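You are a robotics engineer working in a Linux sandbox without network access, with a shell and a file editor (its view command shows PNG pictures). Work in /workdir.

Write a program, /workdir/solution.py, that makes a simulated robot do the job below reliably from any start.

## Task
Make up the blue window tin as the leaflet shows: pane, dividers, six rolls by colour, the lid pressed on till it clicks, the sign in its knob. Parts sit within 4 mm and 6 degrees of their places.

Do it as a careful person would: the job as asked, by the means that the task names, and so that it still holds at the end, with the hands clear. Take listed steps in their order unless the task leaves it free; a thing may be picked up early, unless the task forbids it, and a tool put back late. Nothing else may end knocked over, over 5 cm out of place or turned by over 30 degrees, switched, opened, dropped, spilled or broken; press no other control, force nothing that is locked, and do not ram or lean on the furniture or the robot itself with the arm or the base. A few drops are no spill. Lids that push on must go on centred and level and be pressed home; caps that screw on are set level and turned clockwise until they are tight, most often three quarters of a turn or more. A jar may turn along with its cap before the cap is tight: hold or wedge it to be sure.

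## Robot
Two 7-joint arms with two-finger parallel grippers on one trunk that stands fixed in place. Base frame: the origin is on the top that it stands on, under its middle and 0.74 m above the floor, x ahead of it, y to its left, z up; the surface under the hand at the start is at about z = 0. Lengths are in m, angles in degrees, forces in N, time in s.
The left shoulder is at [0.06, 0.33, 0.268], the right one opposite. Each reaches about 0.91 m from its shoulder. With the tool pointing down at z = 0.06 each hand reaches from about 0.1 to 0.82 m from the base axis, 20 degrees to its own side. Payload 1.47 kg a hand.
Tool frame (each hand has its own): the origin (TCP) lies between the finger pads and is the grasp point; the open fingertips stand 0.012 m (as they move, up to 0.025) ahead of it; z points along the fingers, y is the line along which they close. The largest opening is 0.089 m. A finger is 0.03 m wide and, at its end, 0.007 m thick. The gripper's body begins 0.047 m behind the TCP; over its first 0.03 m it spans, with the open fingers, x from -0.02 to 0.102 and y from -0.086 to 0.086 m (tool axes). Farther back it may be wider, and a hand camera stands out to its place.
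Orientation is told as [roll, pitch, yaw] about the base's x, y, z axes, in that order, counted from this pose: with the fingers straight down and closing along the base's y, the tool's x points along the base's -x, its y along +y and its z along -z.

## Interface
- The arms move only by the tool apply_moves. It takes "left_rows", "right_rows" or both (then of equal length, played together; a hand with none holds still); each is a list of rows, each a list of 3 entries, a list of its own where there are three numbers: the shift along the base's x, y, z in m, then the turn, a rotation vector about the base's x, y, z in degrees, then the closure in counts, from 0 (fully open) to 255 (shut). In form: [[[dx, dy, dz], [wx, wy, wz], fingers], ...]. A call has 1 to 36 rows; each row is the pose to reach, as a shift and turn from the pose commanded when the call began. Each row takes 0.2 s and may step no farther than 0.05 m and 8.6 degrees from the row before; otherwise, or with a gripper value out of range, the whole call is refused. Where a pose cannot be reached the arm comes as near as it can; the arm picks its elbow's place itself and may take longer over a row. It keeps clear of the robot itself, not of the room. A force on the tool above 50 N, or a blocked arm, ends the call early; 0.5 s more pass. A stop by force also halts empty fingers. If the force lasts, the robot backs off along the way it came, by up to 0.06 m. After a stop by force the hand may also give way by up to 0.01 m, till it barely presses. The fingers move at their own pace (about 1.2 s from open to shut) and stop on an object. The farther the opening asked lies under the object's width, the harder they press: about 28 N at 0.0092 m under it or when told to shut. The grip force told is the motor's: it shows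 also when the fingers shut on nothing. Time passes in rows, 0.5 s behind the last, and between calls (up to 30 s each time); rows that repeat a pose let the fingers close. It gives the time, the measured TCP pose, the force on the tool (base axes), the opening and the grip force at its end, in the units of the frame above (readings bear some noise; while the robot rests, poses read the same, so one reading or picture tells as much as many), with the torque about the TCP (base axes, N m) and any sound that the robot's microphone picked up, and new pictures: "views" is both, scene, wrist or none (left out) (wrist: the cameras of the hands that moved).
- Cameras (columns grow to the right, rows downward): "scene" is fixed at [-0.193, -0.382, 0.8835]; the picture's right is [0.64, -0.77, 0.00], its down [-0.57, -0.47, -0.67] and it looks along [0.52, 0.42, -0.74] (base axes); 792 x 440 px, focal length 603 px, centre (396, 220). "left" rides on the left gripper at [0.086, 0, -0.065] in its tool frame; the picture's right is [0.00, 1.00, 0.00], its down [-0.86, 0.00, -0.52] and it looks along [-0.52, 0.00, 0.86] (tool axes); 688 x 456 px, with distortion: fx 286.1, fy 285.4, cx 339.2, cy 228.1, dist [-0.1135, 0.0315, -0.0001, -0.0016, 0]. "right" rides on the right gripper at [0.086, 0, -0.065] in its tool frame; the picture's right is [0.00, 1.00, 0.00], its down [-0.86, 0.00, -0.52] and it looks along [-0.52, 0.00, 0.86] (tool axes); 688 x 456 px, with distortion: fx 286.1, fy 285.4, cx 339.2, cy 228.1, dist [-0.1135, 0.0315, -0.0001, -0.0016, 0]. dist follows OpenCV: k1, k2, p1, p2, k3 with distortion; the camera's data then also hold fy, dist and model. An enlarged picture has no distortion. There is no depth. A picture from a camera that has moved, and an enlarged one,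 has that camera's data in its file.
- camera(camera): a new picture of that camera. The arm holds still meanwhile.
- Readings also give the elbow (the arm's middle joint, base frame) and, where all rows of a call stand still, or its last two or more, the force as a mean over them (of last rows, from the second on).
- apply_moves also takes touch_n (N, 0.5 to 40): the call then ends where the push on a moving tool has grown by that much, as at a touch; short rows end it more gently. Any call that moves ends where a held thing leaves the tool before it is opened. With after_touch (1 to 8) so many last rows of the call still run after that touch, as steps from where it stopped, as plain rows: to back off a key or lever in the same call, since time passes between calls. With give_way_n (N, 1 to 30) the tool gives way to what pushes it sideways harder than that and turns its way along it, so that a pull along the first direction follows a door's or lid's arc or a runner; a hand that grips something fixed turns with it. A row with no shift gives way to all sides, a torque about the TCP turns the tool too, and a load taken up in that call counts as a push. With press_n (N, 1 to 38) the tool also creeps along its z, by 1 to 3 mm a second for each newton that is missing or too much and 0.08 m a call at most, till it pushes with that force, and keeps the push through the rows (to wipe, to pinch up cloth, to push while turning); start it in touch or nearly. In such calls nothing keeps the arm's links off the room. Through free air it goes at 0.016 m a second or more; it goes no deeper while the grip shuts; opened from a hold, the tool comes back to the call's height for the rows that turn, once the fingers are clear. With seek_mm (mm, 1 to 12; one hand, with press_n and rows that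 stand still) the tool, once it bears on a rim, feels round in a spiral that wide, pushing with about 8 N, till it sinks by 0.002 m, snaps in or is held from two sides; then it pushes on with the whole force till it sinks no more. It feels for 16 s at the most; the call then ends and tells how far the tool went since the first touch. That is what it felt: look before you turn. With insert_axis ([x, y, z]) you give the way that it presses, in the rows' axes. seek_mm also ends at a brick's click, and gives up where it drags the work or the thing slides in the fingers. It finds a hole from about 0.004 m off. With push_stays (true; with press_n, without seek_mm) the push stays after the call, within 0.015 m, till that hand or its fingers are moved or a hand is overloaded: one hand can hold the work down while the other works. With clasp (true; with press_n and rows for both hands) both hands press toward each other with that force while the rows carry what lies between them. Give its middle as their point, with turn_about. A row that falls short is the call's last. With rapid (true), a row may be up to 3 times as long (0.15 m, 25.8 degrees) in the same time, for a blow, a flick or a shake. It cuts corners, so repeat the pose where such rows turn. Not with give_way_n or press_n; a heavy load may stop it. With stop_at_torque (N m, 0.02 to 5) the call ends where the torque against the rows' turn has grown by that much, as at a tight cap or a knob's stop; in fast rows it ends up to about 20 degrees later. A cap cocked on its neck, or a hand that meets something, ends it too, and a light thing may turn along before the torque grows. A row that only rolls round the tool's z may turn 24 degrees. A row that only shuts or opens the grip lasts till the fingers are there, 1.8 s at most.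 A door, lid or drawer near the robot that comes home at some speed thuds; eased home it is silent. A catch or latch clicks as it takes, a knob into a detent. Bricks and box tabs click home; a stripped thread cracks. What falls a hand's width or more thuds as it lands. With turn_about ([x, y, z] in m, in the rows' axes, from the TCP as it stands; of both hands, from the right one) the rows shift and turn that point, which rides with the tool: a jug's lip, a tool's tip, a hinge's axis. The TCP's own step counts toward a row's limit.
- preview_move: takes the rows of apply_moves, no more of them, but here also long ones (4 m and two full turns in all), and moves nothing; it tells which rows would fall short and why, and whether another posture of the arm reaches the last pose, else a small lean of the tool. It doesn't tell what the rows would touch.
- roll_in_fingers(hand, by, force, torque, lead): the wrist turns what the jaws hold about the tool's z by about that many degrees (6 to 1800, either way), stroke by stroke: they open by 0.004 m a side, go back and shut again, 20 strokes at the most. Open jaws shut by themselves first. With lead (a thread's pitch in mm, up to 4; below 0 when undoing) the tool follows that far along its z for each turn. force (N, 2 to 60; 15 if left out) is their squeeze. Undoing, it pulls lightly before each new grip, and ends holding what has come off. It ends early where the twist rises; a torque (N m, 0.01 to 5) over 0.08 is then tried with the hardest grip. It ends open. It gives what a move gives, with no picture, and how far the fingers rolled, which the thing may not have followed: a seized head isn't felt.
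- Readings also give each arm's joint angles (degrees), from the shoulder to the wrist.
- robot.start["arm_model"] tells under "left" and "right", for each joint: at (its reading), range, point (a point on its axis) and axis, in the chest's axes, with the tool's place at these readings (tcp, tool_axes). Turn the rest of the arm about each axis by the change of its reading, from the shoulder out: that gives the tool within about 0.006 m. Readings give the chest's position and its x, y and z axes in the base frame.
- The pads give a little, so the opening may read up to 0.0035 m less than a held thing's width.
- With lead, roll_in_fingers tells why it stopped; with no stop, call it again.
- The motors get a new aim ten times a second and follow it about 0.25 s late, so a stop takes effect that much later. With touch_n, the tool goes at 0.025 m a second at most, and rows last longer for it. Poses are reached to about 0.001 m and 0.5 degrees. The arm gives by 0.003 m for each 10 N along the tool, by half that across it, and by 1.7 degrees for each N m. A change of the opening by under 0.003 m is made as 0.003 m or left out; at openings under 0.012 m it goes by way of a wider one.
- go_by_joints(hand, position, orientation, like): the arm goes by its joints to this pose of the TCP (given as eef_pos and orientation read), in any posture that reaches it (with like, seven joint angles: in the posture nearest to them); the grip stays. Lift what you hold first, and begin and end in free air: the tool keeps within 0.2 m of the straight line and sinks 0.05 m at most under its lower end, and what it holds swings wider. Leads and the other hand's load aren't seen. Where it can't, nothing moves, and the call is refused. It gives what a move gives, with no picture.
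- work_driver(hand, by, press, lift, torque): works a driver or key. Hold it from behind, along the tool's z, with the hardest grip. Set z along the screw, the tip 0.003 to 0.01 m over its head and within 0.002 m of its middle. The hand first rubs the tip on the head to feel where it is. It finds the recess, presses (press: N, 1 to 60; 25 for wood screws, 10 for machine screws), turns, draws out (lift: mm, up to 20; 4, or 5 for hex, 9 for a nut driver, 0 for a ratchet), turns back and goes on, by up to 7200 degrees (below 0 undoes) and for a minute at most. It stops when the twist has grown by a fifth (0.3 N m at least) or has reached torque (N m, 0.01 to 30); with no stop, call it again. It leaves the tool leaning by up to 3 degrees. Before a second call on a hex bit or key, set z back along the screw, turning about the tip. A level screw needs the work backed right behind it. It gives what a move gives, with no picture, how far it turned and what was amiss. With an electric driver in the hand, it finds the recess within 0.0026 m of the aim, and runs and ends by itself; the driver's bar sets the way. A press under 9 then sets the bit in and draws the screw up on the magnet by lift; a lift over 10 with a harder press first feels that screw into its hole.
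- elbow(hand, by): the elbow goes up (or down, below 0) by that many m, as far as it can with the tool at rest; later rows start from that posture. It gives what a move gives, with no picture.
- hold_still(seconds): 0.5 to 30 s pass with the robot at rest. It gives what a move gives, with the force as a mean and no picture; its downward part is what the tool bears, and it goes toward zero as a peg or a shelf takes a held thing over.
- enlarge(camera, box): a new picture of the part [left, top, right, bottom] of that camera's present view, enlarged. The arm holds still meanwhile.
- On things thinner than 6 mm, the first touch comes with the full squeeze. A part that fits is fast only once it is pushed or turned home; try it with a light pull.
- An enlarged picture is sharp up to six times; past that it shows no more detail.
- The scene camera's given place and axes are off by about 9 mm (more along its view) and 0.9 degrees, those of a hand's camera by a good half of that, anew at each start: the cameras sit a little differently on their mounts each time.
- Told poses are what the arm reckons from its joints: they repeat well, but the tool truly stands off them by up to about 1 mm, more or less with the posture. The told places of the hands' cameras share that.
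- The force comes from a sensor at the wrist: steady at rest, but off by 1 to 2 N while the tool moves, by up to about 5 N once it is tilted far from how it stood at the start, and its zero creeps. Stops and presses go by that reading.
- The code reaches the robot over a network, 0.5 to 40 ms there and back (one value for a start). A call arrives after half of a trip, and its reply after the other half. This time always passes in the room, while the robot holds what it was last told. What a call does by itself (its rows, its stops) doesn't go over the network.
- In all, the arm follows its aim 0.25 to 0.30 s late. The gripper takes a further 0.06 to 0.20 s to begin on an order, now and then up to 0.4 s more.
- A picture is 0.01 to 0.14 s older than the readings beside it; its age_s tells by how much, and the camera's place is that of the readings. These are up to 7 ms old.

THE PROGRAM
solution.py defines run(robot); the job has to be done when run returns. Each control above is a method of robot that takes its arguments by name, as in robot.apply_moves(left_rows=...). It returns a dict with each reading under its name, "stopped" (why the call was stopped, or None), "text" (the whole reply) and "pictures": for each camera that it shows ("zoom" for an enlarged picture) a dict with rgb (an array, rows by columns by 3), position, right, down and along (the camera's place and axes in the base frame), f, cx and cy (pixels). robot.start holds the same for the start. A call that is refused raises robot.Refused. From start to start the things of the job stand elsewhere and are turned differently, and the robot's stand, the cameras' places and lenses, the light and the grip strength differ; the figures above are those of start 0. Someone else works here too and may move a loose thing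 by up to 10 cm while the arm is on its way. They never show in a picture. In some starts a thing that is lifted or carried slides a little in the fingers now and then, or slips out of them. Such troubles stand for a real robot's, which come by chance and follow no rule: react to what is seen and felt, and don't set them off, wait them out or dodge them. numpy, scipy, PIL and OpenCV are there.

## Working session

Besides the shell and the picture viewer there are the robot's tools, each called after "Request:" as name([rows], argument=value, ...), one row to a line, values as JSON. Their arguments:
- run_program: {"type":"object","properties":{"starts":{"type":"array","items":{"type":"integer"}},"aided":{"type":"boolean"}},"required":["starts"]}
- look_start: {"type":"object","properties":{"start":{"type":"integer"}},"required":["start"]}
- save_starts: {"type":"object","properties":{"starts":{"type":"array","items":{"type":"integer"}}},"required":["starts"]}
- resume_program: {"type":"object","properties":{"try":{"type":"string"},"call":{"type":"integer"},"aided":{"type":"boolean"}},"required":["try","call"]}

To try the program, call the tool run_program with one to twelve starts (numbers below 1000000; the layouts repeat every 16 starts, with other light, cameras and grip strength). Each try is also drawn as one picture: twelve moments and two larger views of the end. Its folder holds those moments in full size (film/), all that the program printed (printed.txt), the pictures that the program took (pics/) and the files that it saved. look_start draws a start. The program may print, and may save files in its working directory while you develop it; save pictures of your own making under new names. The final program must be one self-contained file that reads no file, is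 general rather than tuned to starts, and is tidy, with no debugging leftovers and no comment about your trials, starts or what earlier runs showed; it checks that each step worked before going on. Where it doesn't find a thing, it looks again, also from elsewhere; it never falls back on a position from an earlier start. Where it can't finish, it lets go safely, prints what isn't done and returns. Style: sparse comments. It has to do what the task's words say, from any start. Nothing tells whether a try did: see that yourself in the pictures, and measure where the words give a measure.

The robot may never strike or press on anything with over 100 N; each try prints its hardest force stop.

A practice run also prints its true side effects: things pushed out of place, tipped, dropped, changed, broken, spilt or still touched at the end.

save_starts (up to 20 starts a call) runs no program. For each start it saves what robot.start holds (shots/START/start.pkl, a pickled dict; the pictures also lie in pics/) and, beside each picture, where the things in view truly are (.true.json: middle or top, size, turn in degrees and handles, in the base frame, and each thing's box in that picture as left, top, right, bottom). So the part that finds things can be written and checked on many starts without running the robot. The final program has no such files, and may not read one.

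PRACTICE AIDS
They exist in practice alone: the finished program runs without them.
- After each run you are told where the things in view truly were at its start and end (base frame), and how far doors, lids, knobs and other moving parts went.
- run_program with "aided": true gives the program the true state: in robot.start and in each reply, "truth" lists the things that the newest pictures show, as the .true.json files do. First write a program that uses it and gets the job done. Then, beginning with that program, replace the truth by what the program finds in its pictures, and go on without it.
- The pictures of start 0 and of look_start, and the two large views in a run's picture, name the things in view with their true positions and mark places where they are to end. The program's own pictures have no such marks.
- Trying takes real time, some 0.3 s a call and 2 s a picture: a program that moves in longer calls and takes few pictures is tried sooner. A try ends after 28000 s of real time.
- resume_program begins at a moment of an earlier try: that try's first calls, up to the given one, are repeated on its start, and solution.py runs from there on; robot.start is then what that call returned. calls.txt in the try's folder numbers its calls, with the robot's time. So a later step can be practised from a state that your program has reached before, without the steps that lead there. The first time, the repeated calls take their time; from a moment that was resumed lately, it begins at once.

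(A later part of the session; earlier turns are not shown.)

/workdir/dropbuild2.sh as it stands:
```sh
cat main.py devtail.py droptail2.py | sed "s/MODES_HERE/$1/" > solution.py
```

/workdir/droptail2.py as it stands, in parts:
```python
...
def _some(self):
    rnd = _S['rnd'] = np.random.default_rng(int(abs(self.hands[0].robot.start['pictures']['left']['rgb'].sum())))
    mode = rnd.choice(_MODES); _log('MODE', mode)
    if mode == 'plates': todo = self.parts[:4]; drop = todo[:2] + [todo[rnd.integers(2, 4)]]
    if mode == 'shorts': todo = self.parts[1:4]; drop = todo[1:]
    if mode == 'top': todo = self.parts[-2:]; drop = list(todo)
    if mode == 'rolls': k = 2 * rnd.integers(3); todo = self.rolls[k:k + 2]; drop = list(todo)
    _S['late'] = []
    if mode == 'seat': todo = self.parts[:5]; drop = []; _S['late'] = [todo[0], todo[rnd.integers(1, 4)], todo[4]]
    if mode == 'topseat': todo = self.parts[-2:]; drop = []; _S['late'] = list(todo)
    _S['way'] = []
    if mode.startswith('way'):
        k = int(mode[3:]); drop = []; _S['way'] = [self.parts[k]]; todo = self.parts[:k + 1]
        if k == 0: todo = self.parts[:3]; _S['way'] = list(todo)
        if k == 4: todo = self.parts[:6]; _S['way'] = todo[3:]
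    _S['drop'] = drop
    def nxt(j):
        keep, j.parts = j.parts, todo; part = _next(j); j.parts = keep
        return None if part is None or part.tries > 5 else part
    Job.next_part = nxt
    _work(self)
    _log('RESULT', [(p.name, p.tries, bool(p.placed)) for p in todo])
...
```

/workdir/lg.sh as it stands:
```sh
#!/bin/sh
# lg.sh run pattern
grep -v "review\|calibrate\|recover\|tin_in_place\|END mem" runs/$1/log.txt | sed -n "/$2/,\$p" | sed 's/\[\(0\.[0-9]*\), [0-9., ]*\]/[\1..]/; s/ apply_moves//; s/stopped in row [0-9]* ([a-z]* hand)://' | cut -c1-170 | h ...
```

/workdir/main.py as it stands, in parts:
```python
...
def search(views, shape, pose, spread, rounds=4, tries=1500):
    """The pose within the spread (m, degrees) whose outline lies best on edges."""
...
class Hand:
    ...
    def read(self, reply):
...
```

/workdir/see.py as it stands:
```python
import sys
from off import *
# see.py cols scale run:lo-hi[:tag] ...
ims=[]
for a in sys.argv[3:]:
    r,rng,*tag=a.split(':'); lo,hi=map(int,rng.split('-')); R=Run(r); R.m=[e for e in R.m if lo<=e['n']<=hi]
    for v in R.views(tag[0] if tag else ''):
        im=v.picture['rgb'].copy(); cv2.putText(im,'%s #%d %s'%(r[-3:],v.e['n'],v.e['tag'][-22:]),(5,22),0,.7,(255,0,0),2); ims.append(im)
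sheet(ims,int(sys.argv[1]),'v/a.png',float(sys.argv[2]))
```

Request:
run_program(starts=[383,390,391,392,393,394,395,396], aided=true)

```text
start 383: the program ran to its end; ended at 1307 s after 710 calls; force stops 0; side effects: none; picture: runs/040_start383/film.png
truly, at the start (base frame, m): blue window tin middle [0.269, 0.061, 0.045], turned -170.0 degrees; window pane middle [0.494, 0.342, 0.05], turned -82.0 degrees; long divider middle [0.445, 0.334, 0.036], turned -82.0 degrees; short divider middle [0.35, 0.29, 0.036], turned -82.0 degrees; short divider middle [0.391, 0.357, 0.036], turned -82.0 degrees; yellow sign middle [0.296, 0.312, 0.036], turned -82.0 degrees; white cracker roll middle [0.433, -0.271, 0.057], turned -80.0 degrees; white cracker roll middle [0.544, -0.379, 0.057], turned -52.0 degrees; pink cracker roll middle [0.433, -0.356, 0.057], turned -40.0 degrees; pink cracker roll middle [0.509, -0.07, 0.025], turned 1.0 degrees; green cracker roll middle [0.438, -0.199, 0.057], turned -175.0 degrees; green cracker roll middle [0.515, -0.27, 0.057], turned -80.0 degrees; blue tin lid middle [0.301, -0.271, 0.038], turned -90.0 degrees; roll board middle [0.381, -0.271, 0.004], turned -90.0 degrees; slotted board middle [0.395, 0.327, 0.011], turned -82.0 degrees; cracker tin leaflet middle [0.65, 0.04, 0.133], turned -90.0 degrees
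truly, at the end (base frame, m): blue window tin middle [0.269, 0.061, 0.045], turned -169.0 degrees; window pane middle [0.254, 0.132, 0.046], turned 11.0 degrees; long divider middle [0.269, 0.06, 0.032], turned 11.0 degrees; short divider middle [0.305, 0.066, 0.032], turned -79.0 degrees; short divider middle [0.39, 0.357, 0.036], turned -81.0 degrees; yellow sign middle [0.296, 0.312, 0.036], turned -81.0 degrees; white cracker roll middle [0.433, -0.271, 0.057], turned -80.0 degrees; white cracker roll middle [0.544, -0.379, 0.057], turned -52.0 degrees; pink cracker roll middle [0.433, -0.356, 0.057], turned -40.0 degrees; pink cracker roll middle [0.509, -0.07, 0.025], turned 1.0 degrees; green cracker roll middle [0.438, -0.199, 0.057], turned -175.0 degrees; green cracker roll middle [0.515, -0.27, 0.057], turned -80.0 degrees; blue tin lid middle [0.301, -0.271, 0.038], turned -90.0 degrees; roll board middle [0.381, -0.271, 0.004], turned -90.0 degrees; slotted board middle [0.395, 0.327, 0.011], turned -81.0 degrees
Trying again: the pane is not in the fingers.
Trying again: the hand met something beside the pane.
Trying again: the hand met something beside the pane.
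Trying again: the fingers met something over the pane.
Trying again: the long divider is not in the fingers.
Trying again: the short divider is not in the fingers.
Not done: short divider, white roll, white roll, pink roll, pink roll, green roll, green roll, lid, sign

start 390: the program ran to its end; ended at 570 s after 332 calls; force stops 0; side effects: none; picture: runs/040_start390/film.png
truly, at the start (base frame, m): blue window tin middle [0.221, 0.012, 0.045], turned -73.0 degrees; window pane middle [0.402, 0.314, 0.05], turned -81.0 degrees; long divider middle [0.353, 0.306, 0.036], turned -81.0 degrees; short divider middle [0.259, 0.26, 0.036], turned -81.0 degrees; short divider middle [0.299, 0.327, 0.036], turned -81.0 degrees; yellow sign middle [0.205, 0.282, 0.036], turned -81.0 degrees; white cracker roll middle [0.384, -0.284, 0.057], turned -73.0 degrees; white cracker roll middle [0.475, -0.358, 0.057], turned -33.0 degrees; pink cracker roll middle [0.394, -0.368, 0.057], turned -33.0 degrees; pink cracker roll middle [0.455, -0.19, 0.057], turned -113.0 degrees; green cracker roll middle [0.374, -0.199, 0.057], turned -113.0 degrees; green cracker roll middle [0.465, -0.274, 0.057], turned -73.0 degrees; blue tin lid middle [0.248, -0.308, 0.038], turned 94.0 degrees; cracker tin leaflet middle [0.579, 0.051, 0.133], turned -85.0 degrees; roll board middle [0.332, -0.29, 0.004], turned -83.0 degrees; slotted board middle [0.304, 0.298, 0.011], turned -81.0 degrees
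truly, at the end (base frame, m): blue window tin middle [0.24, 0.008, 0.045], turned -71.0 degrees; window pane middle [0.246, 0.002, 0.006], turned -88.0 degrees; long divider middle [0.353, 0.306, 0.036], turned -81.0 degrees; short divider middle [0.259, 0.26, 0.036], turned -81.0 degrees; short divider middle [0.299, 0.327, 0.036], turned -81.0 degrees; yellow sign middle [0.205, 0.282, 0.036], turned -81.0 degrees; white cracker roll middle [0.384, -0.284, 0.057], turned -73.0 degrees; white cracker roll middle [0.475, -0.358, 0.057], turned -33.0 degrees; pink cracker roll middle [0.394, -0.368, 0.057], turned -33.0 degrees; pink cracker roll middle [0.455, -0.19, 0.057], turned -113.0 degrees; green cracker roll middle [0.374, -0.199, 0.057], turned -113.0 degrees; green cracker roll middle [0.465, -0.274, 0.057], turned -73.0 degrees; blue tin lid middle [0.248, -0.308, 0.038], turned 94.0 degrees; slotted board middle [0.304, 0.298, 0.011], turned -81.0 degrees; roll board middle [0.332, -0.29, 0.004], turned -83.0 degrees
Trying again: the pane is not in the fingers.
Trying again: the fingers met something over the pane.
Trying again: the fingers met something over the pane.
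Trying again: the fingers met something over the pane.
Trying again: the fingers met something over the pane.
Not done: pane, long divider, short divider, short divider, white roll, white roll, pink roll, pink roll, green roll, green roll, lid, sign

start 391: the program ran to its end; ended at 953 s after 517 calls; force stops 0; side effects: none; picture: runs/040_start391/film.png
truly, at the start (base frame, m): blue window tin middle [0.28, 0.164, 0.045], turned 166.0 degrees; window pane middle [0.462, 0.511, 0.05], turned -79.0 degrees; long divider middle [0.413, 0.502, 0.036], turned -79.0 degrees; short divider middle [0.321, 0.453, 0.036], turned -79.0 degrees; short divider middle [0.358, 0.522, 0.036], turned -79.0 degrees; yellow sign middle [0.266, 0.474, 0.036], turned -79.0 degrees; white cracker roll middle [0.386, -0.108, 0.057], turned -82.0 degrees; white cracker roll middle [0.464, -0.196, 0.057], turned -42.0 degrees; pink cracker roll middle [0.39, -0.315, 0.025], turned -174.0 degrees; pink cracker roll middle [0.471, -0.027, 0.057], turned -122.0 degrees; green cracker roll middle [0.39, -0.023, 0.057], turned -122.0 degrees; green cracker roll middle [0.468, -0.111, 0.057], turned -82.0 degrees; blue tin lid middle [0.213, -0.113, 0.038], turned -113.0 degrees; cracker tin leaflet middle [0.617, 0.192, 0.133], turned -92.0 degrees; roll board middle [0.334, -0.106, 0.004], turned -92.0 degrees; slotted board middle [0.364, 0.492, 0.011], turned -79.0 degrees
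truly, at the end (base frame, m): blue window tin middle [0.28, 0.163, 0.045], turned 167.0 degrees; window pane middle [0.297, 0.234, 0.046], turned 167.0 degrees; long divider middle [0.287, 0.185, 0.032], turned 176.0 degrees; short divider middle [0.321, 0.453, 0.036], turned -79.0 degrees; short divider middle [0.358, 0.522, 0.036], turned -79.0 degrees; yellow sign middle [0.266, 0.473, 0.036], turned -79.0 degrees; white cracker roll middle [0.386, -0.108, 0.057], turned -82.0 degrees; white cracker roll middle [0.464, -0.196, 0.057], turned -42.0 degrees; pink cracker roll middle [0.39, -0.315, 0.025], turned -174.0 degrees; pink cracker roll middle [0.471, -0.027, 0.057], turned -122.0 degrees; green cracker roll middle [0.39, -0.023, 0.057], turned -122.0 degrees; green cracker roll middle [0.468, -0.111, 0.057], turned -82.0 degrees; blue tin lid middle [0.213, -0.113, 0.038], turned -113.0 degrees; slotted board middle [0.364, 0.492, 0.011], turned -79.0 degrees; roll board middle [0.334, -0.106, 0.004], turned -92.0 degrees
Trying again: the pane is not in the fingers.
Trying again: the long divider is not in the fingers.
Trying again: the long divider is not in the fingers.
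Trying again: the long divider is out of reach.
Trying again: the long divider is out of reach.
Trying again: the long divider is out of reach.
Not done: long divider, short divider, short divider, white roll, white roll, pink roll, pink roll, green roll, green roll, lid, sign

start 392: the program ran to its end; ended at 585 s after 305 calls; force stops 0; side effects: none; picture: runs/040_start392/film.png
truly, at the start (base frame, m): blue window tin middle [0.24, -0.13, 0.045], turned 12.0 degrees; window pane middle [0.485, 0.169, 0.05], turned -89.0 degrees; long divider middle [0.435, 0.168, 0.036], turned -89.0 degrees; short divider middle [0.336, 0.137, 0.036], turned -89.0 degrees; short divider middle [0.385, 0.198, 0.036], turned -89.0 degrees; yellow sign middle [0.285, 0.166, 0.036], turned -89.0 degrees; white cracker roll middle [0.432, -0.372, 0.057], turned -79.0 degrees; white cracker roll middle [0.606, -0.45, 0.025], turned -91.0 degrees; pink cracker roll middle [0.433, -0.457, 0.057], turned -39.0 degrees; pink cracker roll middle [0.512, -0.285, 0.057], turned -119.0 degrees; green cracker roll middle [0.43, -0.287, 0.057], turned -119.0 degrees; green cracker roll middle [0.514, -0.37, 0.057], turned -79.0 degrees; blue tin lid middle [0.3, -0.374, 0.038], turned -89.0 degrees; roll board middle [0.38, -0.373, 0.004], turned -89.0 degrees; cracker tin leaflet middle [0.648, -0.041, 0.133], turned -88.0 degrees; slotted board middle [0.385, 0.168, 0.011], turned -89.0 degrees
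truly, at the end (base frame, m): blue window tin middle [0.234, -0.124, 0.045], turned 12.0 degrees; window pane middle [0.237, -0.12, 0.006], turned 31.0 degrees; long divider middle [0.435, 0.168, 0.036], turned -89.0 degrees; short divider middle [0.336, 0.137, 0.036], turned -89.0 degrees; short divider middle [0.385, 0.198, 0.036], turned -89.0 degrees; yellow sign middle [0.285, 0.166, 0.036], turned -89.0 degrees; white cracker roll middle [0.432, -0.372, 0.057], turned -79.0 degrees; white cracker roll middle [0.606, -0.45, 0.025], turned -91.0 degrees; pink cracker roll middle [0.433, -0.457, 0.057], turned -39.0 degrees; pink cracker roll middle [0.512, -0.285, 0.057], turned -119.0 degrees; green cracker roll middle [0.43, -0.287, 0.057], turned -119.0 degrees; green cracker roll middle [0.514, -0.37, 0.057], turned -79.0 degrees; blue tin lid middle [0.3, -0.374, 0.038], turned -89.0 degrees; slotted board middle [0.385, 0.168, 0.011], turned -89.0 degrees; roll board middle [0.38, -0.373, 0.004], turned -89.0 degrees
Trying again: the pane is not in the fingers.
Trying again: the fingers met something over the pane.
Trying again: the fingers met something over the pane.
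Trying again: the fingers met something over the pane.
Trying again: the fingers met something over the pane.
Not done: pane, long divider, short divider, short divider, white roll, white roll, pink roll, pink roll, green roll, green roll, lid, sign

start 393: the program ran to its end; ended at 834 s after 462 calls; force stops 0; side effects: none; picture: runs/040_start393/film.png
truly, at the start (base frame, m): blue window tin middle [0.217, -0.15, 0.045], turned 115.0 degrees; window pane middle [0.45, 0.173, 0.05], turned -88.0 degrees; long divider middle [0.4, 0.171, 0.036], turned -88.0 degrees; short divider middle [0.301, 0.138, 0.036], turned -88.0 degrees; short divider middle [0.349, 0.2, 0.036], turned -88.0 degrees; yellow sign middle [0.25, 0.166, 0.036], turned -88.0 degrees; white cracker roll middle [0.405, -0.44, 0.057], turned -76.0 degrees; white cracker roll middle [0.492, -0.52, 0.057], turned -36.0 degrees; pink cracker roll middle [0.41, -0.525, 0.057], turned -36.0 degrees; pink cracker roll middle [0.484, -0.249, 0.049], turned -30.0 degrees; green cracker roll middle [0.399, -0.356, 0.057], turned -116.0 degrees; green cracker roll middle [0.486, -0.435, 0.057], turned -76.0 degrees; blue tin lid middle [0.238, -0.485, 0.037], turned -90.0 degrees; roll board middle [0.353, -0.444, 0.004], turned -86.0 degrees; cracker tin leaflet middle [0.624, -0.091, 0.133], turned -88.0 degrees; slotted board middle [0.35, 0.17, 0.011], turned -88.0 degrees
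truly, at the end (base frame, m): blue window tin middle [0.182, -0.183, 0.045], turned 119.0 degrees; window pane middle [0.199, -0.155, 0.006], turned -58.0 degrees; long divider middle [0.4, 0.171, 0.036], turned -88.0 degrees; short divider middle [0.301, 0.138, 0.036], turned -88.0 degrees; short divider middle [0.349, 0.2, 0.036], turned -88.0 degrees; yellow sign middle [0.25, 0.166, 0.036], turned -88.0 degrees; white cracker roll middle [0.405, -0.44, 0.057], turned -76.0 degrees; white cracker roll middle [0.492, -0.52, 0.057], turned -36.0 degrees; pink cracker roll middle [0.41, -0.525, 0.057], turned -36.0 degrees; pink cracker roll middle [0.484, -0.249, 0.049], turned -30.0 degrees; green cracker roll middle [0.399, -0.356, 0.057], turned -116.0 degrees; green cracker roll middle [0.486, -0.435, 0.057], turned -76.0 degrees; blue tin lid middle [0.238, -0.485, 0.037], turned -90.0 degrees; slotted board middle [0.35, 0.17, 0.011], turned -88.0 degrees; roll board middle [0.353, -0.444, 0.004], turned -86.0 degrees
Trying again: the pane is not in the fingers.
Trying again: the fingers met something over the pane.
Trying again: the fingers met something over the pane.
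Trying again: the fingers met something over the pane.
Trying again: the fingers met something over the pane.
Not done: pane, long divider, short divider, short divider, white roll, white roll, pink roll, pink roll, green roll, green roll, lid, sign

start 394: the program ran to its end; ended at 558 s after 285 calls; force stops 0; side effects: none; picture: runs/040_start394/film.png
truly, at the start (base frame, m): blue window tin middle [0.264, 0.186, 0.045], turned 109.0 degrees; window pane middle [0.486, 0.448, 0.05], turned -98.0 degrees; long divider middle [0.437, 0.455, 0.036], turned -98.0 degrees; short divider middle [0.333, 0.438, 0.036], turned -98.0 degrees; short divider middle [0.391, 0.491, 0.036], turned -98.0 degrees; yellow sign middle [0.288, 0.475, 0.036], turned -98.0 degrees; white cracker roll middle [0.388, -0.157, 0.057], turned -84.0 degrees; white cracker roll middle [0.57, -0.303, 0.025], turned -98.0 degrees; pink cracker roll middle [0.379, -0.281, 0.057], turned 9.0 degrees; pink cracker roll middle [0.476, -0.078, 0.057], turned -124.0 degrees; green cracker roll middle [0.382, -0.056, 0.057], turned -134.0 degrees; green cracker roll middle [0.561, -0.251, 0.025], turned -98.0 degrees; blue tin lid middle [0.21, -0.143, 0.038], turned 71.0 degrees; roll board middle [0.337, -0.153, 0.004], turned -94.0 degrees; slotted board middle [0.387, 0.461, 0.011], turned -98.0 degrees; cracker tin leaflet middle [0.627, 0.192, 0.133], turned -94.0 degrees
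truly, at the end (base frame, m): blue window tin middle [0.258, 0.182, 0.045], turned 106.0 degrees; window pane middle [0.268, 0.181, 0.006], turned 105.0 degrees; long divider middle [0.436, 0.455, 0.036], turned -98.0 degrees; short divider middle [0.333, 0.438, 0.036], turned -98.0 degrees; short divider middle [0.391, 0.491, 0.036], turned -98.0 degrees; yellow sign middle [0.288, 0.475, 0.036], turned -98.0 degrees; white cracker roll middle [0.388, -0.157, 0.057], turned -84.0 degrees; white cracker roll middle [0.57, -0.303, 0.025], turned -98.0 degrees; pink cracker roll middle [0.379, -0.281, 0.057], turned 9.0 degrees; pink cracker roll middle [0.476, -0.078, 0.057], turned -124.0 degrees; green cracker roll middle [0.382, -0.056, 0.057], turned -134.0 degrees; green cracker roll middle [0.561, -0.251, 0.025], turned -98.0 degrees; blue tin lid middle [0.21, -0.143, 0.038], turned 71.0 degrees; roll board middle [0.337, -0.153, 0.004], turned -94.0 degrees; slotted board middle [0.387, 0.462, 0.011], turned -98.0 degrees
Trying again: the pane is not in the fingers.
Trying again: the fingers met something over the pane.
Trying again: the fingers met something over the pane.
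Trying again: the fingers met something over the pane.
Trying again: the fingers met something over the pane.
Not done: pane, long divider, short divider, short divider, white roll, white roll, pink roll, pink roll, green roll, green roll, lid, sign

start 395: the program ran to its end; ended at 1433 s after 776 calls; force stops 0; side effects: none; picture: runs/040_start395/film.png
truly, at the start (base frame, m): blue window tin middle [0.225, 0.076, 0.045], turned 165.0 degrees; window pane middle [0.387, 0.421, 0.05], turned -79.0 degrees; long divider middle [0.338, 0.411, 0.036], turned -79.0 degrees; short divider middle [0.245, 0.362, 0.036], turned -79.0 degrees; short divider middle [0.283, 0.431, 0.036], turned -79.0 degrees; yellow sign middle [0.191, 0.382, 0.036], turned -79.0 degrees; white cracker roll middle [0.394, -0.194, 0.057], turned -75.0 degrees; white cracker roll middle [0.513, -0.371, 0.025], turned 8.0 degrees; pink cracker roll middle [0.402, -0.279, 0.057], turned -35.0 degrees; pink cracker roll middle [0.468, -0.102, 0.057], turned -115.0 degrees; green cracker roll middle [0.386, -0.11, 0.057], turned -115.0 degrees; green cracker roll middle [0.476, -0.187, 0.057], turned -75.0 degrees; blue tin lid middle [0.263, -0.206, 0.038], turned -85.0 degrees; cracker tin leaflet middle [0.583, 0.134, 0.133], turned -85.0 degrees; roll board middle [0.342, -0.199, 0.004], turned -85.0 degrees; slotted board middle [0.289, 0.401, 0.011], turned -79.0 degrees
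truly, at the end (base frame, m): blue window tin middle [0.223, 0.017, 0.045], turned 170.0 degrees; window pane middle [0.235, 0.089, 0.046], turned 170.0 degrees; long divider middle [0.279, 0.037, 0.085], turned 172.0 degrees; short divider middle [0.246, 0.362, 0.036], turned -79.0 degrees; short divider middle [0.283, 0.431, 0.036], turned -79.0 degrees; yellow sign middle [0.191, 0.381, 0.036], turned -79.0 degrees; white cracker roll middle [0.394, -0.194, 0.057], turned -75.0 degrees; white cracker roll middle [0.513, -0.371, 0.025], turned 8.0 degrees; pink cracker roll middle [0.402, -0.279, 0.057], turned -35.0 degrees; pink cracker roll middle [0.468, -0.102, 0.057], turned -115.0 degrees; green cracker roll middle [0.386, -0.11, 0.057], turned -115.0 degrees; green cracker roll middle [0.476, -0.187, 0.057], turned -75.0 degrees; blue tin lid middle [0.263, -0.206, 0.038], turned -85.0 degrees; slotted board middle [0.289, 0.401, 0.011], turned -79.0 degrees; roll board middle [0.342, -0.199, 0.004], turned -85.0 degrees
Trying again: the pane is not in the fingers.
Trying again: the long divider is not in the fingers.
Trying again: the hand met something beside the long divider.
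Trying again: the long divider is not in the fingers.
Not done: long divider, short divider, short divider, white roll, white roll, pink roll, pink roll, green roll, green roll, lid, sign

start 396: the program ran to its end; ended at 843 s after 446 calls; force stops 0; side effects: none; picture: runs/040_start396/film.png
truly, at the start (base frame, m): blue window tin middle [0.273, 0.016, 0.045], turned 166.0 degrees; window pane middle [0.413, 0.335, 0.05], turned -86.0 degrees; long divider middle [0.363, 0.332, 0.036], turned -86.0 degrees; short divider middle [0.265, 0.296, 0.036], turned -86.0 degrees; short divider middle [0.311, 0.359, 0.036], turned -86.0 degrees; yellow sign middle [0.213, 0.322, 0.036], turned -86.0 degrees; white cracker roll middle [0.403, -0.309, 0.057], turned -168.0 degrees; white cracker roll middle [0.524, -0.447, 0.025], turned 2.0 degrees; pink cracker roll middle [0.431, -0.476, 0.025], turned -2.0 degrees; pink cracker roll middle [0.491, -0.141, 0.057], turned 100.0 degrees; green cracker roll middle [0.413, -0.198, 0.057], turned -137.0 degrees; green cracker roll middle [0.522, -0.221, 0.057], turned 59.0 degrees; blue tin lid middle [0.239, -0.245, 0.036], turned 104.0 degrees; cracker tin leaflet middle [0.605, 0.071, 0.133], turned -84.0 degrees; roll board middle [0.37, -0.266, 0.004], turned -84.0 degrees; slotted board middle [0.313, 0.329, 0.011], turned -86.0 degrees
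truly, at the end (base frame, m): blue window tin middle [0.275, 0.011, 0.045], turned 165.0 degrees; window pane middle [0.33, 0.138, 0.002], turned -13.0 degrees; long divider middle [0.363, 0.332, 0.036], turned -86.0 degrees; short divider middle [0.265, 0.296, 0.036], turned -86.0 degrees; short divider middle [0.311, 0.359, 0.036], turned -86.0 degrees; yellow sign middle [0.213, 0.322, 0.036], turned -86.0 degrees; white cracker roll middle [0.403, -0.309, 0.057], turned -168.0 degrees; white cracker roll middle [0.524, -0.447, 0.025], turned 2.0 degrees; pink cracker roll middle [0.431, -0.476, 0.025], turned -2.0 degrees; pink cracker roll middle [0.491, -0.141, 0.057], turned 100.0 degrees; green cracker roll middle [0.413, -0.198, 0.057], turned -137.0 degrees; green cracker roll middle [0.522, -0.221, 0.057], turned 59.0 degrees; blue tin lid middle [0.239, -0.245, 0.036], turned 104.0 degrees; slotted board middle [0.313, 0.329, 0.011], turned -86.0 degrees; roll board middle [0.37, -0.266, 0.004], turned -84.0 degrees
Trying again: the pane is not in the fingers.
Trying again: the pane is askew or not alone in the fingers.
Trying again: the pane is askew or not alone in the fingers.
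Trying again: the pane is not in the fingers.
Trying again: the pane is not in the fingers.
Not done: pane, long divider, short divider, short divider, white roll, white roll, pink roll, pink roll, green roll, green roll, lid, sign
```

```bash
cd /workdir; ./lg.sh 040_start396 DROP 40; echo; ./lg.sh 040_start391 "DROP long" 16; echo; ./lg.sh 040_start395 "DROP long" 24
```

```text
   170 DROP pane 6 [290.6 70.4 240.1][-174.4 1.8 14.3]
   170 TROUBLE #93 set_in:pane the pane is not in the fingers []
   191 check:pane #106 False [0.11..] False 
   226 find_parts #131 pane None  missing: pane
   258 find_fallen:pane #144 [0.92..] [272.9 63.5 18.3][96.6 -2.5 8.5] vs truth [0.4 -0.7 -1.1] tilt 96
   312 inspect:pane #169 left [0.84..] [273.2 64.0 18.9][96.3 -2.3 8.5] vs truth [0.8 0.1 -1.7] tilt 96
   331   #174 left [326.7 29.4 28.5] F [-0.6, 0.4, 1.3] w 0.0888  touch
   333 TROUBLE #176 pick:pane the pane is askew or not alone in the fingers [0.98]
   381 inspect:pane #203 right [0.94..] [274.3 58.3 18.4][96.1 -2.5 9.1] vs truth [0.1 -0.1 -0.1] tilt 96
   405 TROUBLE #210 pick:pane the pane is askew or not alone in the fingers [0.96]
   440 inspect:pane #235 left [0.85..] [275.9 59.1 19.0][96.3 -2.3 7.7] vs truth [1.0 0.2 -1.7] tilt 96
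   466   #242 left [286.6 -15.6 35.1] F [0.0..] w 0.0  touch
   486 nudge:pane #255 
   504 inspect:pane #267 left [0.85..] [275.9 71.8 20.0][97.2 -2.3 5.5] vs truth [0.3 0.5 -1.4] tilt 97
   526 pick:pane #275 left [0.96] cost 9 tilt 18 0.084 [66.5 10.3 41.3][-87.1 -0.8 -165.0]
   552 hand_over:pane #290 ([0.75], '[0.0 0.0 93.0][180.0 0.0 -0.0]')
   554   #291 go_by_joints right [319.6 28.8 258.7] F [-0.2, 0.6, -0.1] w 0.0 stopped (right hand): the held thing left the tool
   554 TROUBLE #291 set_in:pane the pane is not in the fingers []
   570 check:pane #303 False [0.12..] False 
   609 find_parts #331 pane None  missing: pane
   638 find_fallen:pane #344 [0.95..] [243.2 128.0 18.9][88.6 6.1 67.2] vs truth [1.5 1.1 -0.7] tilt 91
   690 inspect:pane #369 left [0.92..] [242.9 127.7 18.8][89.1 6.2 67.2] vs truth [1.2 0.6 -0.9] tilt 91
   715 pick:pane #378 left [0.99] cost 4 tilt 6 0.084 [48.0 3.1 42.0][-90.0 0.0 180.0]
   742 hand_over:pane #393 ([0.68], '[0.0 0.0 93.0][180.0 0.0 -0.0]')
   744   #394 go_by_joints right [311.4 44.3 251.0] F [-2.7, 1.2, -1.0] w 0.0 heard: thud | stopped (right hand): the held thing left the tool
   744 TROUBLE #394 set_in:pane the pane is not in the fingers []
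   762 check:pane #406 False [0.11..] False 
   796 find_parts #431 pane None  missing: pane
   825 find_fallen:pane #444 [0.85..] [320.9 98.5 2.4][90.2 -0.0 167.3] vs truth [0.2 0.3 1.5] tilt 90
   825 RESULT [('pane', 6, False), ('long divider', 0, False), ('short divider', 0, False)]

   474 DROP long divider 11 [313.7 216.2 239.6][169.5 -3.2 -0.4]
   474 TROUBLE #252 set_in:long_divider the long divider is not in the fingers []
   498 check:long_divider #265 False [0.27..] False 
   532 find_parts #290 long divider None  missing: long divider
   558 find_fallen:long_divider #303 [0.94..] [304.9 207.4 49.1][85.7 -23.8 -2.9] vs truth [-0.2 0.1 0.4] tilt 86
   610 inspect:long_divider #328 left [0.94..] [304.7 207.8 48.9][86.2 -23.7 -2.8] vs truth [-0.5 -0.2 0.1] tilt 86
   658 nudge:long_divider #350 
   676 inspect:long_divider #361 left [0.88..] [293.5 209.1 47.0][85.6 -22.3 -3.1] vs truth [-0.3 1.1 0.9] tilt 85
   699 TROUBLE #370 pick:long_divider the long divider is not in the fingers [0.97]
   716 check:long_divider #383 False [0.15..] False 
   756 find_parts #411 long divider None  missing: long divider
   781 find_fallen:long_divider #424 [0.91..] [288.0 212.4 32.5][89.3 -14.1 -3.4] vs truth [-0.5 0.9 0.6] tilt 89
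   833 inspect:long_divider #449 left [0.81..] [288.4 212.6 32.6][89.3 -13.6 -3.2] vs truth [-0.0 1.0 0.4] tilt 89
   833 TROUBLE #449 nudge:long_divider the long divider is out of reach []
   877 inspect:long_divider #475 left [0.83..] [288.3 212.5 32.8][88.7 -13.9 -3.3] vs truth [-0.1 1.4 0.5] tilt 89
   877 TROUBLE #475 nudge:long_divider the long divider is out of reach []

   509 DROP long divider 5 [233.6 122.7 239.9][179.5 -5.1 2.4]
   510 TROUBLE #285 set_in:long_divider the long divider is not in the fingers []
   537 check:long_divider #302 False [0.24..] False 
   572 find_parts #328 long divider None  missing: long divider
   602 find_fallen:long_divider #345 [0.92..] [233.1 114.7 32.7][76.7 -14.4 -1.0] vs truth [1.2 0.5 0.7] tilt 76
   660 inspect:long_divider #376 left [0.9..] [232.9 114.9 32.1][76.4 -14.4 -1.0] vs truth [0.9 0.2 0.3] tilt 76
   720 nudge:long_divider #402 
   742 inspect:long_divider #417 left [0.9..] [228.6 68.6 32.5][75.4 -14.6 2.2] vs truth [-0.0 0.2 0.6] tilt 76
   762   #424 left [271.0 57.9 111.0] F [-0.3, -0.4, 1.1] w 0.0648  touch
   762 TROUBLE #425 pick:long_divider the hand met something beside the long divider [0.96]
   875 inspect:long_divider #501 left [0.93..] [228.6 68.9 32.7][75.7 -14.6 2.2] vs truth [-0.0 0.3 0.4] tilt 76
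   908   #509 left [217.9 59.7 55.1] F [0.1, -0.3, 0.3] w 0.0  touch
   931 nudge:long_divider #527 
   956 inspect:long_divider #542 left [0.83..] [228.6 50.6 31.9][74.1 -14.5 2.3] vs truth [-0.2 0.3 0.4] tilt 74
   980   #549 left [271.9 24.2 64.9] F [-0.6, -1.5, 0.8] w 0.0648  touch
   985 pick:long_divider #552 left [0.96] cost 6 tilt 16 0.0555 [48.0 10.8 31.6][100.0 0.0 -0.0]
  1012 hand_over:long_divider #568 ([0.77], '[-4.4 0.0 67.0][180.0 -15.0 -0.0]')
  1015   #569 go_by_joints right [300.9 31.2 239.6] F [0.2, -0.1, -1.5] w 0.0 heard: thud | stopped (right hand): the held thing left the tool
  1015 TROUBLE #569 set_in:long_divider the long divider is not in the fingers []
  1097 check:long_divider #625 False [0.16..] False 
  1132 find_parts #650 long divider None  missing: long divider
  1159 find_fallen:long_divider #663 [0.35..] None 
  1159 find_fallen:long_divider #663 [0.34..] None 
  1212 check:long_divider #678 False [0.12..] False 
```

```bash
cd /workdir && python3 - <<'E'
import glob,re
tot={}
for d in sorted(glob.glob('runs/0[234]*')):
    try: L=open(d+'/log.txt').read().split('\n')
    except: continue
    for i,l in enumerate(L):
        m=re.search(r' hand_over:(\S+) #',l)
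        if m and 'TROUBLE' not in l:
            k=m[1].split('_')[-1] if 'roll' in m[1] else m[1]; lost='left the tool' in ' '.join(L[i+1:i+3])
            tot.setdefault(k,[0,0]); tot[k][0]+=1; tot[k][1]+=lost
            if lost: print(d,l[:110],'\n     ',L[i+1][:150])
print(tot)
E
sed -n 272,293p runs/040_start396/calls.txt | cut -c1-260; python3 see.py 2 0.7 040_start396:276-291 040_start395:553-569
```

```text
runs/040_start395   1012 hand_over:long_divider #568 ([0.77], '[-4.4 0.0 67.0][180.0 -15.0 -0.0]') 
        1015   #569 go_by_joints right [300.9 31.2 239.6] F [0.2, -0.1, -1.5] w 0.0 heard: thud | stopped (right hand): the held thing left the tool
runs/040_start396    552 hand_over:pane #290 ([0.75], '[0.0 0.0 93.0][180.0 0.0 -0.0]') 
         554   #291 go_by_joints right [319.6 28.8 258.7] F [-0.2, 0.6, -0.1] w 0.0 stopped (right hand): the held thing left the tool
runs/040_start396    742 hand_over:pane #393 ([0.68], '[0.0 0.0 93.0][180.0 0.0 -0.0]') 
         744   #394 go_by_joints right [311.4 44.3 251.0] F [-2.7, 1.2, -1.0] w 0.0 heard: thud | stopped (right hand): the held thing left the tool
{'roll': [38, 0], 'sign': [3, 0], 'long_divider': [16, 1], 'short_divider': [9, 0], 'pane': [12, 2]}
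272 521.2 s apply_moves
273 522.7 s apply_moves
274 523.5 s apply_moves
275 525.7 s apply_moves
276 528.0 s go_by_joints
277 530.9 s go_by_joints
278 531.9 s hold_still
279 531.9 s camera
280 532.9 s go_by_joints
281 533.9 s hold_still
282 534.0 s camera
283 535.9 s apply_moves
284 537.1 s apply_moves
285 541.3 s apply_moves
286 543.1 s apply_moves
287 543.9 s apply_moves
288 545.2 s apply_moves
289 547.4 s apply_moves
290 551.6 s go_by_joints
291 553.7 s go_by_joints
292 555.6 s go_by_joints
293 558.0 s apply_moves
```

View /workdir/v/a.png

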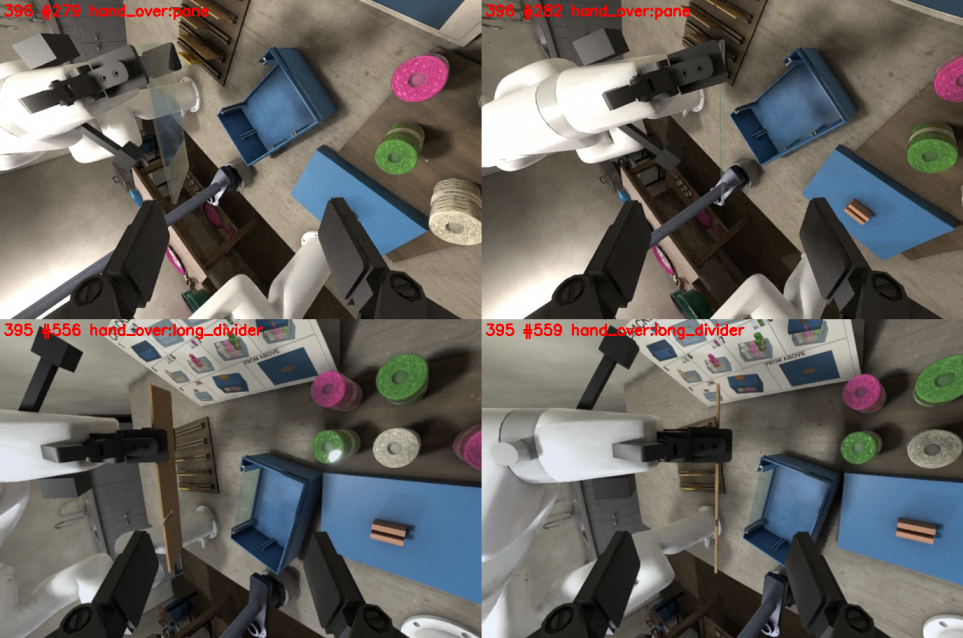

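```bash
cd /workdir && sed -i "s/if k == 4: todo = self.parts\[:6\]; _S\['way'\] = todo\[3:\]/if k == 4: todo = self.parts[:4] + self.rolls[2 * rnd.integers(3):][:2]; _S['way'] = todo[4:]/" droptail2.py && grep -n "k == 4" droptail2.py && sh dropbuild2.sh "['way4']"
```

```text
29:        if k == 4: todo = self.parts[:4] + self.rolls[2 * rnd.integers(3):][:2]; _S['way'] = todo[4:]
```

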